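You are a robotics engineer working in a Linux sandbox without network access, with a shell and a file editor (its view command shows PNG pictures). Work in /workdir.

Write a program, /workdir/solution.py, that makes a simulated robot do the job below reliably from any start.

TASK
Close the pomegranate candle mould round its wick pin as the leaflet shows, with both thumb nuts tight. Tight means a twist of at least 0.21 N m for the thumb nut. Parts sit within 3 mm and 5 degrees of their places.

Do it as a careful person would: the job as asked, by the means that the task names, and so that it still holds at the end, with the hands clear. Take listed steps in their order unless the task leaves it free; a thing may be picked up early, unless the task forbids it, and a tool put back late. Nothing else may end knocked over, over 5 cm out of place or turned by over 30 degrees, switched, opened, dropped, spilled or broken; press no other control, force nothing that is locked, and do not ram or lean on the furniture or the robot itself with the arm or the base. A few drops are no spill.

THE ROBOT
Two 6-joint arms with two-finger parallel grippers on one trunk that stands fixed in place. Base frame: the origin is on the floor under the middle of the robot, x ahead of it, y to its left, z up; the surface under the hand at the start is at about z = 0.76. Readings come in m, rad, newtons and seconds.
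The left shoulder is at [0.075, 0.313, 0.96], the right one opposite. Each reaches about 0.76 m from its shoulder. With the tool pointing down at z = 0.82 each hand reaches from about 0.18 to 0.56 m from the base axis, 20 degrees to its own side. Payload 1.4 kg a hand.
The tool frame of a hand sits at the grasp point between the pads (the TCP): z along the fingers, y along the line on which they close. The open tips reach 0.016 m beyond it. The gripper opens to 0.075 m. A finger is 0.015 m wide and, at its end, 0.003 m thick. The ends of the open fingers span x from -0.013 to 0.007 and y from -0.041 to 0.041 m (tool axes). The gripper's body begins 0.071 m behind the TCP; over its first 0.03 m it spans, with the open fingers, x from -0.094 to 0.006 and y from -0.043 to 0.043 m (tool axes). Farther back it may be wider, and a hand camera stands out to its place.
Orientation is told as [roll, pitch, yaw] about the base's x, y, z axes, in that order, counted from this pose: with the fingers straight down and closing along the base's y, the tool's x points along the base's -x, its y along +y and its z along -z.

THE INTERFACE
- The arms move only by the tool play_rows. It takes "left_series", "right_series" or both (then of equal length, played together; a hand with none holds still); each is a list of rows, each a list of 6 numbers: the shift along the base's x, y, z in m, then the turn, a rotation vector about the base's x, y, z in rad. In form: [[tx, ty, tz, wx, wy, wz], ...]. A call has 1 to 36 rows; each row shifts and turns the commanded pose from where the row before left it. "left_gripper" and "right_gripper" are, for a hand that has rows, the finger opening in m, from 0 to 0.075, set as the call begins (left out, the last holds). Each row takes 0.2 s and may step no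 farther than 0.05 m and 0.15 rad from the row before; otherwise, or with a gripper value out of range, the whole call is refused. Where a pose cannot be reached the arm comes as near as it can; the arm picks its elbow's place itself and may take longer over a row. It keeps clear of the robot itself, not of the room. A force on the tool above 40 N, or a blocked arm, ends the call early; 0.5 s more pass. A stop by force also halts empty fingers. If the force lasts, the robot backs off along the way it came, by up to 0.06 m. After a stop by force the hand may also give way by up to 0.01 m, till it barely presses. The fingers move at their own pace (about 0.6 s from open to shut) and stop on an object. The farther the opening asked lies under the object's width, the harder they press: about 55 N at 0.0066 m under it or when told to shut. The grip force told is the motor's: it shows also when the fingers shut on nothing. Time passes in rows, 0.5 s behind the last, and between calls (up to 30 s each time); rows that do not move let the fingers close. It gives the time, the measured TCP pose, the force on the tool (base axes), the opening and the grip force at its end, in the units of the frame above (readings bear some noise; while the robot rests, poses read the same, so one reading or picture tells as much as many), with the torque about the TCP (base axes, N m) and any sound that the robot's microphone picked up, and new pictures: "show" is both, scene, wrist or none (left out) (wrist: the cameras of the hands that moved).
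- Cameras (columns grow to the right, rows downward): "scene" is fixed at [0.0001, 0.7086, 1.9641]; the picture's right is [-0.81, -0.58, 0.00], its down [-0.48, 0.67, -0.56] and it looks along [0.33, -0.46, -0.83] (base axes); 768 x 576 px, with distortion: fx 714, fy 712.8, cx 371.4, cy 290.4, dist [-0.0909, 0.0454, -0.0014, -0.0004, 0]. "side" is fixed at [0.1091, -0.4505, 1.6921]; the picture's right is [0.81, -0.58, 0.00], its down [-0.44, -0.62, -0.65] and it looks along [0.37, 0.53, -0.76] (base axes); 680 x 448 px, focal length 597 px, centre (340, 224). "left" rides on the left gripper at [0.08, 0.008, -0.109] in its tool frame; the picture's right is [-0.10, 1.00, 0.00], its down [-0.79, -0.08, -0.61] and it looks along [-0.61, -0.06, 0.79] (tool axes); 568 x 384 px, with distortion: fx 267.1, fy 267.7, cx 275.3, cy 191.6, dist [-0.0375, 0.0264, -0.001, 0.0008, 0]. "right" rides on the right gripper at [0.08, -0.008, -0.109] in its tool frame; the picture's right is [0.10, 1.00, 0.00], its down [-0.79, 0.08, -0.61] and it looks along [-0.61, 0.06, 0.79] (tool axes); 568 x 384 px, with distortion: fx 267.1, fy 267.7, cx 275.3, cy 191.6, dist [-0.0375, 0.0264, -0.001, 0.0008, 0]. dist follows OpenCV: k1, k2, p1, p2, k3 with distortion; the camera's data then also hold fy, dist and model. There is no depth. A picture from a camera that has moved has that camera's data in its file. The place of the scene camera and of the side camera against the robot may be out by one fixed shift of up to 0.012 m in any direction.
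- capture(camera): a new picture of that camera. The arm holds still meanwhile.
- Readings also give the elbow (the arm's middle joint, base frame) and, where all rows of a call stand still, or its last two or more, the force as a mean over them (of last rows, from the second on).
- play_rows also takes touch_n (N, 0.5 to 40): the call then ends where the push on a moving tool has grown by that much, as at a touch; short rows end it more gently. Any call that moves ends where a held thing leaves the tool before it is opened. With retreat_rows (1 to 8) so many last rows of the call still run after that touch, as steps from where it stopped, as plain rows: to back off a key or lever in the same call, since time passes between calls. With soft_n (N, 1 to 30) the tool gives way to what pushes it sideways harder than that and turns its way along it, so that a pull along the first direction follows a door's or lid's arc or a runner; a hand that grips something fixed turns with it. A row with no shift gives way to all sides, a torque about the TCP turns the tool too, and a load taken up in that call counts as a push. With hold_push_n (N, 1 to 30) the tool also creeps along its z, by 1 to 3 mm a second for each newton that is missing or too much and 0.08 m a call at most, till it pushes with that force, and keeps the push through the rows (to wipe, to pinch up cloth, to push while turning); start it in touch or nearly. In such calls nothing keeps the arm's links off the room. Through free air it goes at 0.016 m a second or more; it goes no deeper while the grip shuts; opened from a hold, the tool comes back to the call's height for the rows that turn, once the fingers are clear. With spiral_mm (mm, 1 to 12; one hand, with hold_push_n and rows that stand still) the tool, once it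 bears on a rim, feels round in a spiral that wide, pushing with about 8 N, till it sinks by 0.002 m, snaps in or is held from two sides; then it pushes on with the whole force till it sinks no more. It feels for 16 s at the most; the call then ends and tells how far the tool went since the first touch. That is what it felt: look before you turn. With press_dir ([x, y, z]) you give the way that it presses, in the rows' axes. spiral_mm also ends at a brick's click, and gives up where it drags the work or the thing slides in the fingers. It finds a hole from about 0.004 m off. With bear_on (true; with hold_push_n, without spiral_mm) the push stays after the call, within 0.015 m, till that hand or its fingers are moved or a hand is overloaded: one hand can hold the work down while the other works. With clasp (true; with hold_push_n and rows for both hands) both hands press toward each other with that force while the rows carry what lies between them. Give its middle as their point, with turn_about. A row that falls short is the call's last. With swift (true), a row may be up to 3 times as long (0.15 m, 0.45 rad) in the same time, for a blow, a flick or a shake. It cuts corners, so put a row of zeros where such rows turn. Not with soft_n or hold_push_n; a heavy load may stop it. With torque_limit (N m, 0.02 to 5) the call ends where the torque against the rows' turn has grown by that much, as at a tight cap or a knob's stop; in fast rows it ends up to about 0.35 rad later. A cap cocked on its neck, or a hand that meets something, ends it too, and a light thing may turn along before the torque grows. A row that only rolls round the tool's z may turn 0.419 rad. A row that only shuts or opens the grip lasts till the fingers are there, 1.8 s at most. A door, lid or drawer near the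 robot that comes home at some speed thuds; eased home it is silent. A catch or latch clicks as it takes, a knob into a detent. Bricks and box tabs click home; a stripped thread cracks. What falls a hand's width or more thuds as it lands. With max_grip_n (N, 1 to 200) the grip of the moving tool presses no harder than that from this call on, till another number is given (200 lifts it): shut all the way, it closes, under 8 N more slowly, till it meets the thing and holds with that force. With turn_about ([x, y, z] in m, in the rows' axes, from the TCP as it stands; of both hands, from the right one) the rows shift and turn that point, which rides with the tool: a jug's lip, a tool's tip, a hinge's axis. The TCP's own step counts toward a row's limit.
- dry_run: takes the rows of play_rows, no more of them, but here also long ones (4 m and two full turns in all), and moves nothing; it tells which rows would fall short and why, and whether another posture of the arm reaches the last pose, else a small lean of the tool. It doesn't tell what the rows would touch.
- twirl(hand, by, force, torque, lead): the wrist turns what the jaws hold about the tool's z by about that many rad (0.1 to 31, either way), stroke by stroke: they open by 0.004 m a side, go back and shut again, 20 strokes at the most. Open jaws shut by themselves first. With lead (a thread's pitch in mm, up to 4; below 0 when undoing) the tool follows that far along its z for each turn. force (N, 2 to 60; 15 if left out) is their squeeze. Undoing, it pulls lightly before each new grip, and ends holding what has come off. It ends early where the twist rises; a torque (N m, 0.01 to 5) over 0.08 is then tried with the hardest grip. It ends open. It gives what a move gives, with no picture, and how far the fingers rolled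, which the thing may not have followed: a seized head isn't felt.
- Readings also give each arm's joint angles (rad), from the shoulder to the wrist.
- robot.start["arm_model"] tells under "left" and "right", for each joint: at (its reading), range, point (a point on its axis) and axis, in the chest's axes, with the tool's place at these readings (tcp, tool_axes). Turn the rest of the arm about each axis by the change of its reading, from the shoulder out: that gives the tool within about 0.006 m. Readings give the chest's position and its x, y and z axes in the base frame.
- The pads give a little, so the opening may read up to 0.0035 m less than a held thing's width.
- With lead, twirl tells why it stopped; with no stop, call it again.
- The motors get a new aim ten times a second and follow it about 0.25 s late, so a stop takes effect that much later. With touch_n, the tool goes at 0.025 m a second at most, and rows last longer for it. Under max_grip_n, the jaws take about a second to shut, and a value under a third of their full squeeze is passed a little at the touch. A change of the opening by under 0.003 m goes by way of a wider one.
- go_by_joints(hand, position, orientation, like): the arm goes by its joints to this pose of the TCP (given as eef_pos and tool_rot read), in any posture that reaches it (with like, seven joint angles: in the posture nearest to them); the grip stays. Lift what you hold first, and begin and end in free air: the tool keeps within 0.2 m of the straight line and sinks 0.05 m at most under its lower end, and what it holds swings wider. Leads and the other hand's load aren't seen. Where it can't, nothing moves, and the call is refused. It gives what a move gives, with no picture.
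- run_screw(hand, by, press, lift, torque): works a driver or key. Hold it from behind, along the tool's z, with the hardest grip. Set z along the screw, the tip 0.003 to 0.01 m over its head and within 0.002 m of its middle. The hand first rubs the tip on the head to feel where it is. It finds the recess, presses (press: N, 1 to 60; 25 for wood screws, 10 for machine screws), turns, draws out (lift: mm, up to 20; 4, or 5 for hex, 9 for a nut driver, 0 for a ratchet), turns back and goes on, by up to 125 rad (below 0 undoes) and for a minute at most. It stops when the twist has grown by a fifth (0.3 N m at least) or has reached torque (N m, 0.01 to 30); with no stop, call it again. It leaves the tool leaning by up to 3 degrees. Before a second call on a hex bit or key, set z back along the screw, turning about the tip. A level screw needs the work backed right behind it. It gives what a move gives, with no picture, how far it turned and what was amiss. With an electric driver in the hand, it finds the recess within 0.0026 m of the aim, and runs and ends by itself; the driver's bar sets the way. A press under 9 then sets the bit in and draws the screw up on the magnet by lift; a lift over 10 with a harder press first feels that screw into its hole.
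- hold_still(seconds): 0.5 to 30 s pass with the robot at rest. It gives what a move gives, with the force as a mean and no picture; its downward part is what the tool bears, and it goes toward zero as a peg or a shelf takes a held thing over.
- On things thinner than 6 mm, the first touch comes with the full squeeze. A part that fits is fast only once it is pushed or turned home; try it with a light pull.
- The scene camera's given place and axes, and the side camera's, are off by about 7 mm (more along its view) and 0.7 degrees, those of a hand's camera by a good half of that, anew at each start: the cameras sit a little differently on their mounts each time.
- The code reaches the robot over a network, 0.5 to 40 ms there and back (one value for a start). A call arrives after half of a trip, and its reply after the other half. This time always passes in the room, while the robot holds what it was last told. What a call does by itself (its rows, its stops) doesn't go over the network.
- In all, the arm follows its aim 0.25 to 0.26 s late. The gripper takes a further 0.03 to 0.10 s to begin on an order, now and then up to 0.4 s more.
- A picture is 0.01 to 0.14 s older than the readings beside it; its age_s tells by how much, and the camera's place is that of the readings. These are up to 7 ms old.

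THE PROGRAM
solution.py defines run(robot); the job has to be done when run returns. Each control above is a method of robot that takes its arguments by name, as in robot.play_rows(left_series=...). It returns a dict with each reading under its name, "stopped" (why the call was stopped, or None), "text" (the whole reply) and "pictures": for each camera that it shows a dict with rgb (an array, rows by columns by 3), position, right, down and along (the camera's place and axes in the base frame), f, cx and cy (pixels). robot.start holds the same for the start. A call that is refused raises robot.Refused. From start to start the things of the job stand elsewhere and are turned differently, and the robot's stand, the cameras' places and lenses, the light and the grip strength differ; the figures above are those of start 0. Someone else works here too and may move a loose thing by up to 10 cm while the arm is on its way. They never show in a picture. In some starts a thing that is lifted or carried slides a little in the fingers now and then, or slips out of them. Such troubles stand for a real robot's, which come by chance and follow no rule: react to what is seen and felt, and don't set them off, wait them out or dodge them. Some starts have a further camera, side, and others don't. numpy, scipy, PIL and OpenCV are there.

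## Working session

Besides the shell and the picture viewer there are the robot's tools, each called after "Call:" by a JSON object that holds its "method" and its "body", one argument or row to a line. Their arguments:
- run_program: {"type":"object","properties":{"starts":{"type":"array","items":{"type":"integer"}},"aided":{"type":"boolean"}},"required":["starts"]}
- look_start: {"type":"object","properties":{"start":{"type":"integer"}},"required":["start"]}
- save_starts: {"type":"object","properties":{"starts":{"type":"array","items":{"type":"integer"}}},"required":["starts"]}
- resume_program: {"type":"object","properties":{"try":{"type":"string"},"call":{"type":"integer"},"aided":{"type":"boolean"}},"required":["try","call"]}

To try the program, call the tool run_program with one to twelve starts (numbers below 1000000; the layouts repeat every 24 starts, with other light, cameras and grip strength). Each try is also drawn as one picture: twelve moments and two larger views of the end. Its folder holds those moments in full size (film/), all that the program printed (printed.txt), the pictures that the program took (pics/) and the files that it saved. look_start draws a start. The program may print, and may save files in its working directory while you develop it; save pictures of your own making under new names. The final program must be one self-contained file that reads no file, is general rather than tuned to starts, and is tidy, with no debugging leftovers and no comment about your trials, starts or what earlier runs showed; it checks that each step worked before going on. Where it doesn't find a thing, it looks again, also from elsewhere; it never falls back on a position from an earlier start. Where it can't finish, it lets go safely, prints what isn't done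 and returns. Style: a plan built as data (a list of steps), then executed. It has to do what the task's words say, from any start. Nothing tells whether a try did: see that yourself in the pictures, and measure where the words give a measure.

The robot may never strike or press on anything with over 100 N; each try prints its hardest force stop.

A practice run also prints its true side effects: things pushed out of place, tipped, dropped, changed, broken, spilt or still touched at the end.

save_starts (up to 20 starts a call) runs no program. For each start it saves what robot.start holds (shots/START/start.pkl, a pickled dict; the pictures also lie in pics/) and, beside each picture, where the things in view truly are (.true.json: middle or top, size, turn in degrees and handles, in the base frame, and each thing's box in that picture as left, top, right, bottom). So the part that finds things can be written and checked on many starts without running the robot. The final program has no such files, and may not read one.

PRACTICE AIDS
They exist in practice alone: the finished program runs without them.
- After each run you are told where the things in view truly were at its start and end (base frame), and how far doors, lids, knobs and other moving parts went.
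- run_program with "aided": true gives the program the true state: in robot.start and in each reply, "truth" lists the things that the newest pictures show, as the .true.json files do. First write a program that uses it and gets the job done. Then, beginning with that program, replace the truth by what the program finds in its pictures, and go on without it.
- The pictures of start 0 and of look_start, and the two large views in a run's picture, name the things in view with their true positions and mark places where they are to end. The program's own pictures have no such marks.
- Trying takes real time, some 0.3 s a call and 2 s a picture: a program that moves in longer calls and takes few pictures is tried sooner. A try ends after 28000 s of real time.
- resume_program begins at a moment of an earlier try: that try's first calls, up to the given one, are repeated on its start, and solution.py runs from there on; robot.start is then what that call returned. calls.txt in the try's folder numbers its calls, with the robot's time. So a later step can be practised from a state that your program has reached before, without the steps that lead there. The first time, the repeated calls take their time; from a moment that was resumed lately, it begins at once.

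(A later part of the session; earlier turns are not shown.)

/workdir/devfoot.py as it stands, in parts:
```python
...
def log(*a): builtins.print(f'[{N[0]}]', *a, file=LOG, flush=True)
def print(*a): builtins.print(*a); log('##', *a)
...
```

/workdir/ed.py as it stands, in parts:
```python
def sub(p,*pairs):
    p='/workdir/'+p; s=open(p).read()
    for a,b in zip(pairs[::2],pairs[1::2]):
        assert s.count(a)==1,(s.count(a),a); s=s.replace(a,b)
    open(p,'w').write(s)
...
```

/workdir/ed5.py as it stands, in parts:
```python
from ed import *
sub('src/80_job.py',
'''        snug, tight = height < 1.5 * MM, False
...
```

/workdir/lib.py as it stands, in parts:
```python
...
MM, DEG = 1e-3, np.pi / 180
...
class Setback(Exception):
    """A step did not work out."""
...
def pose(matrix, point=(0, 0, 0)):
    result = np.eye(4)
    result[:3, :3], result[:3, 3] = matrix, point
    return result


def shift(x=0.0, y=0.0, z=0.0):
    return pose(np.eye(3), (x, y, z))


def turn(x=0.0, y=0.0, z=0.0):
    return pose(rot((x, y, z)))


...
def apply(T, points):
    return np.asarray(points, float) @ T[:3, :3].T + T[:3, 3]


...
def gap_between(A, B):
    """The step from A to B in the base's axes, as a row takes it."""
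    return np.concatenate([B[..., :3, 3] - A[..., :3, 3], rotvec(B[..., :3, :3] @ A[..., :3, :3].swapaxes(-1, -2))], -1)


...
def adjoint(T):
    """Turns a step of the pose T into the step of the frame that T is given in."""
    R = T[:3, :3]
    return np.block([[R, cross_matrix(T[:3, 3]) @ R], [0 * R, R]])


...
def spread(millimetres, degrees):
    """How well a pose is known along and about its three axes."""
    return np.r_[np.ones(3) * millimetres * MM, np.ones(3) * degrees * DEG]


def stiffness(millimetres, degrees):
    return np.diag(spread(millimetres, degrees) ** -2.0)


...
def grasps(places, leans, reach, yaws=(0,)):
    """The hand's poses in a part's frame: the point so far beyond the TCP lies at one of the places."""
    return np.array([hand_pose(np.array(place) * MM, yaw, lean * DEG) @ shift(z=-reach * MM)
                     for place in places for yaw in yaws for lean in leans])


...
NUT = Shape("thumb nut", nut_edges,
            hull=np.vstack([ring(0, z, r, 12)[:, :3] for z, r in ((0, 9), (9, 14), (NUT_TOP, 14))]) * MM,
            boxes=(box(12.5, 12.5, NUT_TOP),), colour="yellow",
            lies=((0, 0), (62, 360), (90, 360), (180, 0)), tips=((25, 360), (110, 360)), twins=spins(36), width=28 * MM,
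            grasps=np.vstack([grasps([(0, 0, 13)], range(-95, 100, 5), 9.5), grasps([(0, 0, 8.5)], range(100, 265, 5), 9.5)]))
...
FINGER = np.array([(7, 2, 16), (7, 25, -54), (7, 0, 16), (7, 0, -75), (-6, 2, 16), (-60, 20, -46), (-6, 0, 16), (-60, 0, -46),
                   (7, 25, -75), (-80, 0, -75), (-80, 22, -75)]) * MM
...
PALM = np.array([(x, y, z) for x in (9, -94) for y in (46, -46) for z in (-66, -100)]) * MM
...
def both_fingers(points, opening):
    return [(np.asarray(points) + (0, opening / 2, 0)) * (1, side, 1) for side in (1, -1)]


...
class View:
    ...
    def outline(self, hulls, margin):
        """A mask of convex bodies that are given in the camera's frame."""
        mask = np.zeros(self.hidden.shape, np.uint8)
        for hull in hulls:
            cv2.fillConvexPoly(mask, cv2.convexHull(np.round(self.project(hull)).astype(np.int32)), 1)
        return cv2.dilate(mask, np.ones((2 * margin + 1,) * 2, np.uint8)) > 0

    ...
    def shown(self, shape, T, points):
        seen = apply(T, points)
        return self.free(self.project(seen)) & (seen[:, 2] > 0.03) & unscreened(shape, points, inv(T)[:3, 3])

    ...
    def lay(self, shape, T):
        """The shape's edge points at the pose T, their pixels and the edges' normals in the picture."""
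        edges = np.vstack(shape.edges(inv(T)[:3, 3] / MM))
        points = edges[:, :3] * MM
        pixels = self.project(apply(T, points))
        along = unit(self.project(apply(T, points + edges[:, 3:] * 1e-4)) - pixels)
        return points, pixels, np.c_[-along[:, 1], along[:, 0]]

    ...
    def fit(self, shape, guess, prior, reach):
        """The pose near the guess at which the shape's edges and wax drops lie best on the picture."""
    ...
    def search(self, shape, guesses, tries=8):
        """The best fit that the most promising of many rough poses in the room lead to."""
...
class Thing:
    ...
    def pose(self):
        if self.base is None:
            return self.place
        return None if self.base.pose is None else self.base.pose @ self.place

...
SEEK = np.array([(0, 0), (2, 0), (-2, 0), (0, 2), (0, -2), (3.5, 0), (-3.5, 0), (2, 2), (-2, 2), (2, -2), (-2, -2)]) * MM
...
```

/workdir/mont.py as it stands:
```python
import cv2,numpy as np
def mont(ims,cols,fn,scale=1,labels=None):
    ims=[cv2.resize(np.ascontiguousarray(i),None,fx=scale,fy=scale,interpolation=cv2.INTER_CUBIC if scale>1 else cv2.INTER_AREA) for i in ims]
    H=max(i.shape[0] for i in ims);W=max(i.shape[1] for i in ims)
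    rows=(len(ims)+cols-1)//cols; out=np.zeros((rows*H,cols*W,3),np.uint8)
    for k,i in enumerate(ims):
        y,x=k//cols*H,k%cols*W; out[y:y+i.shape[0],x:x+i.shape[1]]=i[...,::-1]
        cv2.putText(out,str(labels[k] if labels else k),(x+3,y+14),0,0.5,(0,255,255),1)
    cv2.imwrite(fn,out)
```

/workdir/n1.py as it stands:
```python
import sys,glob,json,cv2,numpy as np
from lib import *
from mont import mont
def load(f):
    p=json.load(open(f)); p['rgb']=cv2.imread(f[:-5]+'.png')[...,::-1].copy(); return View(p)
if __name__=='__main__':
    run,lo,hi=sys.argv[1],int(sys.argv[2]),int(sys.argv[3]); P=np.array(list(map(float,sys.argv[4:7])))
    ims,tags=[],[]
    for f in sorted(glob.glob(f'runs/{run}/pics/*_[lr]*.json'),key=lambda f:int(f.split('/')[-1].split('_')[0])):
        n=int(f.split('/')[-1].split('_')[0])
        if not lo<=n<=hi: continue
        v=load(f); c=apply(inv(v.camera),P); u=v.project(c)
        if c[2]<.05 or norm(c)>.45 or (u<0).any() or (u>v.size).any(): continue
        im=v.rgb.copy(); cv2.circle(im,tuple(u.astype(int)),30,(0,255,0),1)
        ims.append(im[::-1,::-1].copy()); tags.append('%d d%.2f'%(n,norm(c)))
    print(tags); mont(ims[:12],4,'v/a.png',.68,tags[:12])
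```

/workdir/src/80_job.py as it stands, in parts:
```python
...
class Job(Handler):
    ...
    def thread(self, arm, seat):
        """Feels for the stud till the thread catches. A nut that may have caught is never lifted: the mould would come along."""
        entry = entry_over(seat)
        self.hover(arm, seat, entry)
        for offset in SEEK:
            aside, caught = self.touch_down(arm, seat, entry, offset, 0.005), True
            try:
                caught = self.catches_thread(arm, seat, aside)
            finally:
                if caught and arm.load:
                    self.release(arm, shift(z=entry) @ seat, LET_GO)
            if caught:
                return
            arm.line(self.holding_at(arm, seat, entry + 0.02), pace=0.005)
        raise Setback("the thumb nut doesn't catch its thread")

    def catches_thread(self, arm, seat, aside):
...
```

View /workdir/v/a.png

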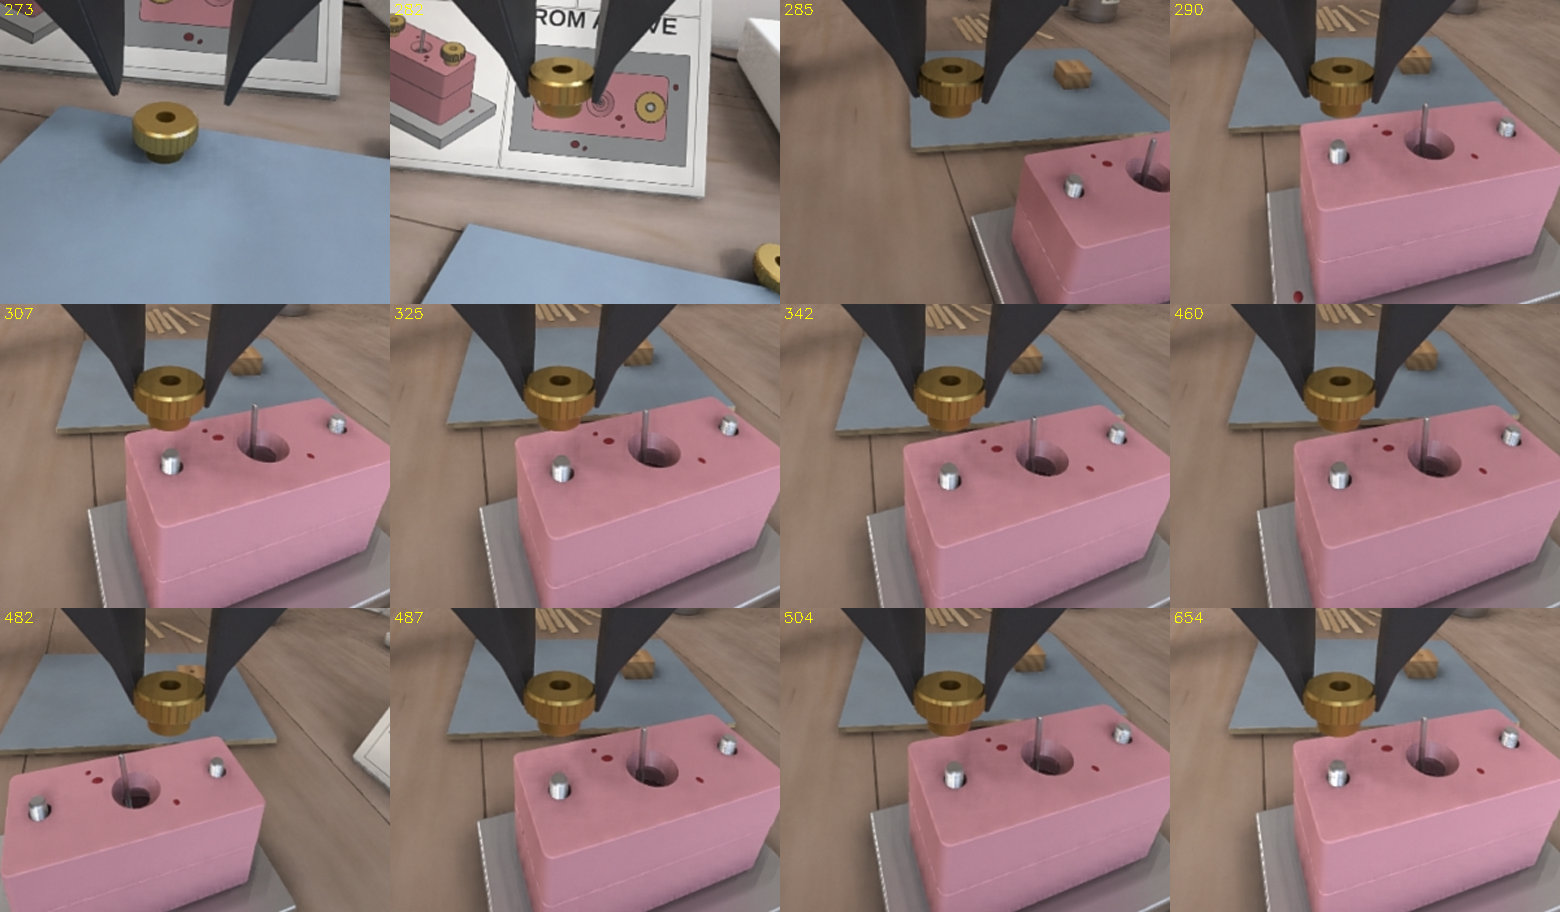

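```bash
cd /workdir; cat > n3.py <<'EOF'
from n1 import *
np.set_printoptions(precision=1,suppress=True,linewidth=200)
U6=spread(1,1)
lens=pose(np.array([(0.10,1,0),(-0.79,0.08,-0.61),(-0.61,0.06,0.79)]).T,(0.08,-0.008,-0.109)); lens[:3,:3]=Rotation.from_matrix(lens[:3,:3]).as_matrix()
def getv(s):
    v=load(f'runs/034_start241/pics/{s}_right.json'); v.hidden=v.outline([apply(inv(lens),h) for h in both_fingers(FINGER,.026)+[PALM]],3); return v
g=inv(grasps([(0,0,13)],[30],9.5)[0])
v=getv('282')
fits=[v.fit(NUT,inv(lens)@shift(x*MM,y*MM,z*MM)@g,stiffness(3,3),10) for x in (-3,0,3) for y in (-3,0,3) for z in (-3,0,3)]
f0=max(fits,key=lambda f:f.match); G=lens@f0.pose; print(f0.match,gap_between(g,G)/U6)
ims=[];tags=[]
for s in ['282','285','290','307','325','342','460','482','487','654']:
    v=getv(s)
    fits=[v.fit(NUT,inv(lens)@shift(x*MM,0,z*MM)@shift(*G[:3,3])@turn(y=y*DEG)@shift(*-G[:3,3])@G,stiffness(3,8),12) for x in (-4,0,4) for z in (-4,0,4,8) for y in (-10,0,10)]
    f=max(fits,key=lambda f:f.match)
    lever=adjoint(G); prior=lever.T@stiffness((2,.5,2),(.7,2,.7))@lever
    p=v.fit(NUT,inv(lens)@G,prior,8)
    print(s,'free m%.2f'%f.match,gap_between(G,lens@f.pose)/U6,' | prog m%.2f'%p.match,gap_between(G,lens@p.pose)/U6)
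    if s in('290','307','460'):
      for ff in (f,p):
        im=cv2.resize(v.rgb,None,fx=5,fy=5,interpolation=cv2.INTER_CUBIC)
        P,u,n=v.lay(NUT,ff.pose)
        for q in u[v.shown(NUT,ff.pose,P)]: cv2.circle(im,tuple(((q+.5)*5).astype(int)),2,(0,255,0),-1)
        ims.append(im[::-1,::-1][850:1350,1150:1650].copy()); tags.append(s)
mont(ims[::2]+ims[1::2],3,'v/a.png',.8,tags[::2]+tags[1::2])
EOF
python3 n3.py
```

```text
0.6330071295251992 [ 0.6  5.5  2.7 -0.2 -0.9  0. ]
282 free m0.63 [-1.5  0.   2.1 -0.2 -1.  -1.4]  | prog m0.64 [-0.3  0.   0.4 -0.  -0.2 -0. ]
285 free m0.68 [-0.6 -0.   0.9 -0.5 -0.6 -1.8]  | prog m0.67 [-0.4 -0.   0.6  0.1 -0.3 -0.1]
290 free m0.68 [-0.3 -0.1  0.4 -0.3 -0.3 -1.5]  | prog m0.67 [-0.2 -0.1  0.3  0.1 -0.1 -0.1]
307 free m0.71 [ 4.  -0.1 -1.1  0.8 -2.7  0.3]  | prog m0.69 [ 3.9  0.  -0.9  0.1 -2.1 -0.1]
325 free m0.66 [ 3.9 -0.2 -0.9  1.1 -2.7  0.4]  | prog m0.63 [ 3.8  0.  -0.7  0.1 -2.1 -0.1]
342 free m0.69 [ 4.9 -0.2 -2.4  0.7 -2.5  0.5]  | prog m0.67 [ 3.9  0.  -0.8  0.1 -2.2 -0.1]
460 free m0.68 [ 5.5 -0.4 -2.7  1.1 -2.1  0.5]  | prog m0.63 [ 4.3 -0.  -0.9  0.1 -1.8 -0.1]
482 free m0.73 [ 4.7 -0.  -1.6  0.7 -2.6  0.6]  | prog m0.24 [-0.   0.4 -0.9 -0.2 -0.4  0. ]
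487 free m0.70 [ 5.1 -0.1 -2.2  1.  -2.3  1.3]  | prog m0.68 [ 4.5  0.1 -1.1  0.  -1.7 -0.1]
654 free m0.66 [ 5.6 -0.2 -2.1  1.2 -1.2  1.3]  | prog m0.65 [ 5.   0.  -1.1  0.1 -0.9 -0.1]
```

View /workdir/v/a.png

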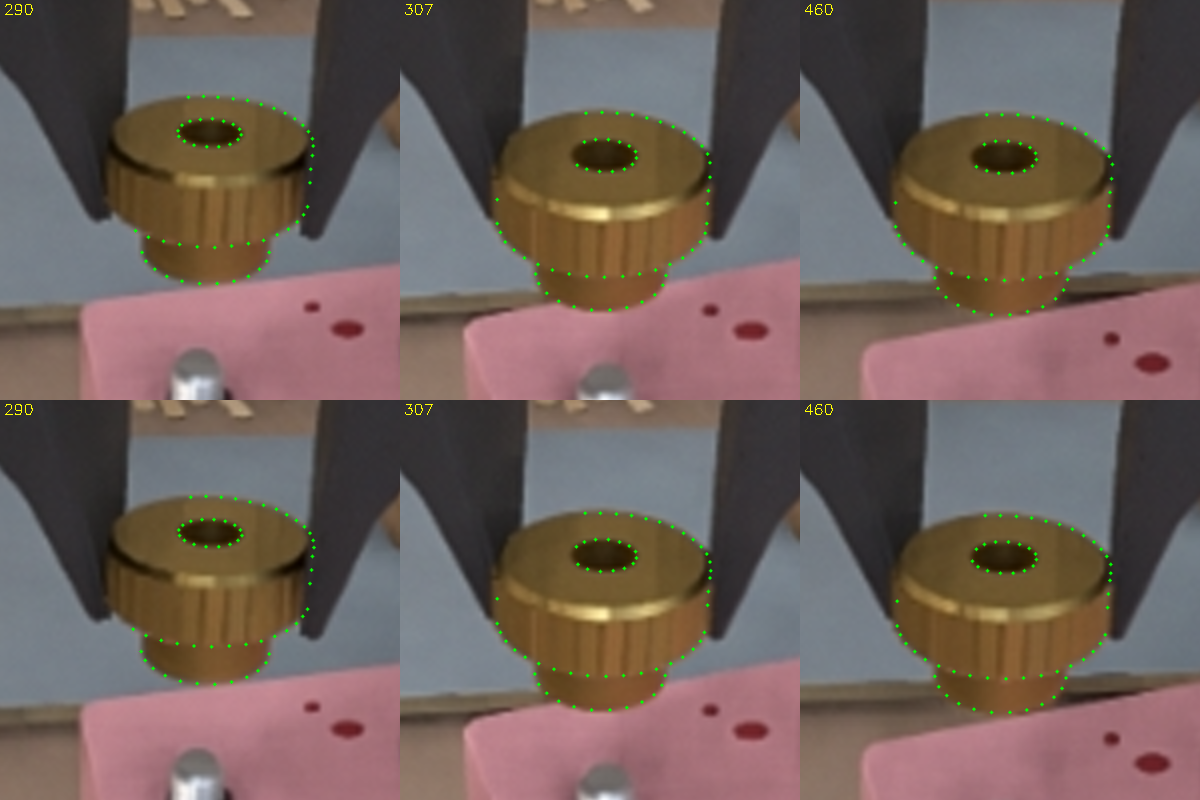

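```bash
cd /workdir; python3 - <<'EOF'
import glob,re,collections,numpy as np
cnt=collections.Counter(); rows=[]
for f in sorted(glob.glob('runs/0[23]*/log.txt')):
    if int(f[5:8])<22: continue
    seq=[]; held=None; lean=None
    for l in open(f):
        if ' grasp thumb' in l: lean=re.search(r'lean(\d+)',l).group(1); seq=[]
        if ' held ' in l: held=l.split('held')[1].split(' w')[0]
        if ' resists' in l:
            seq.append((held,'True' in l))
            if 'True' in l:
                cnt[len(seq)]+=1
                v=np.array(re.search(r'\[(.*)\]',seq[-1][0]).group(1).split(),float)
                if len(seq)>1 or np.linalg.norm(v[:3])>2.5: print(f[5:-8],lean,len(seq),' | '.join(s[0] for s in (seq[:2]+seq[2:][-1:])))
                seq=[]
print(cnt)
EOF
```

```text
022_start1 35 3  m0.63 [-0.8  0.3  0.9 -0.1 -0.5  0. ] |  m0.62 [-0.8  0.3  0.9 -0.  -4.2 -0. ] |  m0.69 [-1.2  0.2  1.5  0.  -4.9 -0.1]
022_start19 20 1  m0.75 [-2.3  0.1 -1.8  0.1 -1.1 -0.1]
022_start3 15 6  m0.79 [-0.8  0.   0.7 -0.1 -0.5  0. ] |  m0.75 [-0.2 -0.1  0.9  0.1  1.4 -0. ] |  m0.69 [ 1.1 -0.1  1.   0.2  2.8 -0.1]
022_start6 25 2  m0.75 [-1.2 -0.   0.6 -0.  -0.7  0. ] |  m0.74 [-1.1 -0.   0.4 -0.1 -1.9  0.1]
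023_start20 25 1  m0.77 [ 1.5  0.1  2.  -0.  -1.1  0. ]
023_start22 55 3  m0.66 [ 1.1  0.  -1.2  0.   1.7 -0.1] |  m0.68 [ 1.1  0.  -1.1  0.   1.6 -0.1] |  m0.64 [ 1.2  0.  -1.1  0.   1.5 -0. ]
031_start109 20 1  m0.73 [-2.5 -0.1 -1.2  0.1 -1.1 -0. ]
031_start98 30 8  m0.34 [0. 0. 0. 0. 0. 0.] |  m0.34 [0. 0. 0. 0. 0. 0.] |  m0.34 [0. 0. 0. 0. 0. 0.]
Counter({1: 93, 3: 2, 6: 1, 2: 1, 8: 1})
```

```bash
cd /workdir; cat > ed7.py <<'EOF'
from ed import *
sub('src/80_job.py', '''        for offset in SEEK:
            aside, caught''', '''        for offset in SEEK[:5]:
            aside, caught''', '''entry + 0.02), pace=0.005)
        raise Setback("the thumb nut doesn't catch''', '''entry + 0.02), pace=0.005)
        arm.doubtful = True
        raise Setback("the thumb nut doesn't catch''')
EOF
PYTHONPATH=. python3 ed7.py; sh mk.sh; diff -r src src_v7
```

```text
diff -r src/40_arm.py src_v7/40_arm.py
16d15
< MOST_ASKEW = 0.28  # of a thing from that line; beyond it the picture ends
121c120
<         for share, more, farther in product((1, 0.6, 0.2), np.arange(-0.6, 0.8, 0.1), (0, 0.05, 0.1, 0.15)):
---
>         for share, more, farther in product((1, 0.6, 0.2), np.arange(-0.6, 0.8, 0.1), (0, 0.1)):
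123,126c122,123
<             T = self.raised(shift(*(point - apply(T, CAMERA_AT + (distance + farther) * SIGHT))) @ T)
<             if unit(apply(inv(T), point) - CAMERA_AT) @ SIGHT > np.cos(MOST_ASKEW):
<                 options.append(T)
<                 costs.append(max(3 * more, -12 * more) - 3 * share + 100 * farther)
---
>             options.append(self.raised(shift(*(point - apply(T, CAMERA_AT + (distance + farther) * SIGHT))) @ T))
>             costs.append(max(3 * more, -12 * more) - 3 * share + 100 * farther)
diff -r src/60_scene.py src_v7/60_scene.py
230c230
<                 continue
---
>                 return
diff -r src/80_job.py src_v7/80_job.py
99c99
<         for offset in SEEK[:5]:
---
>         for offset in SEEK:
109d108
<         arm.doubtful = True
```

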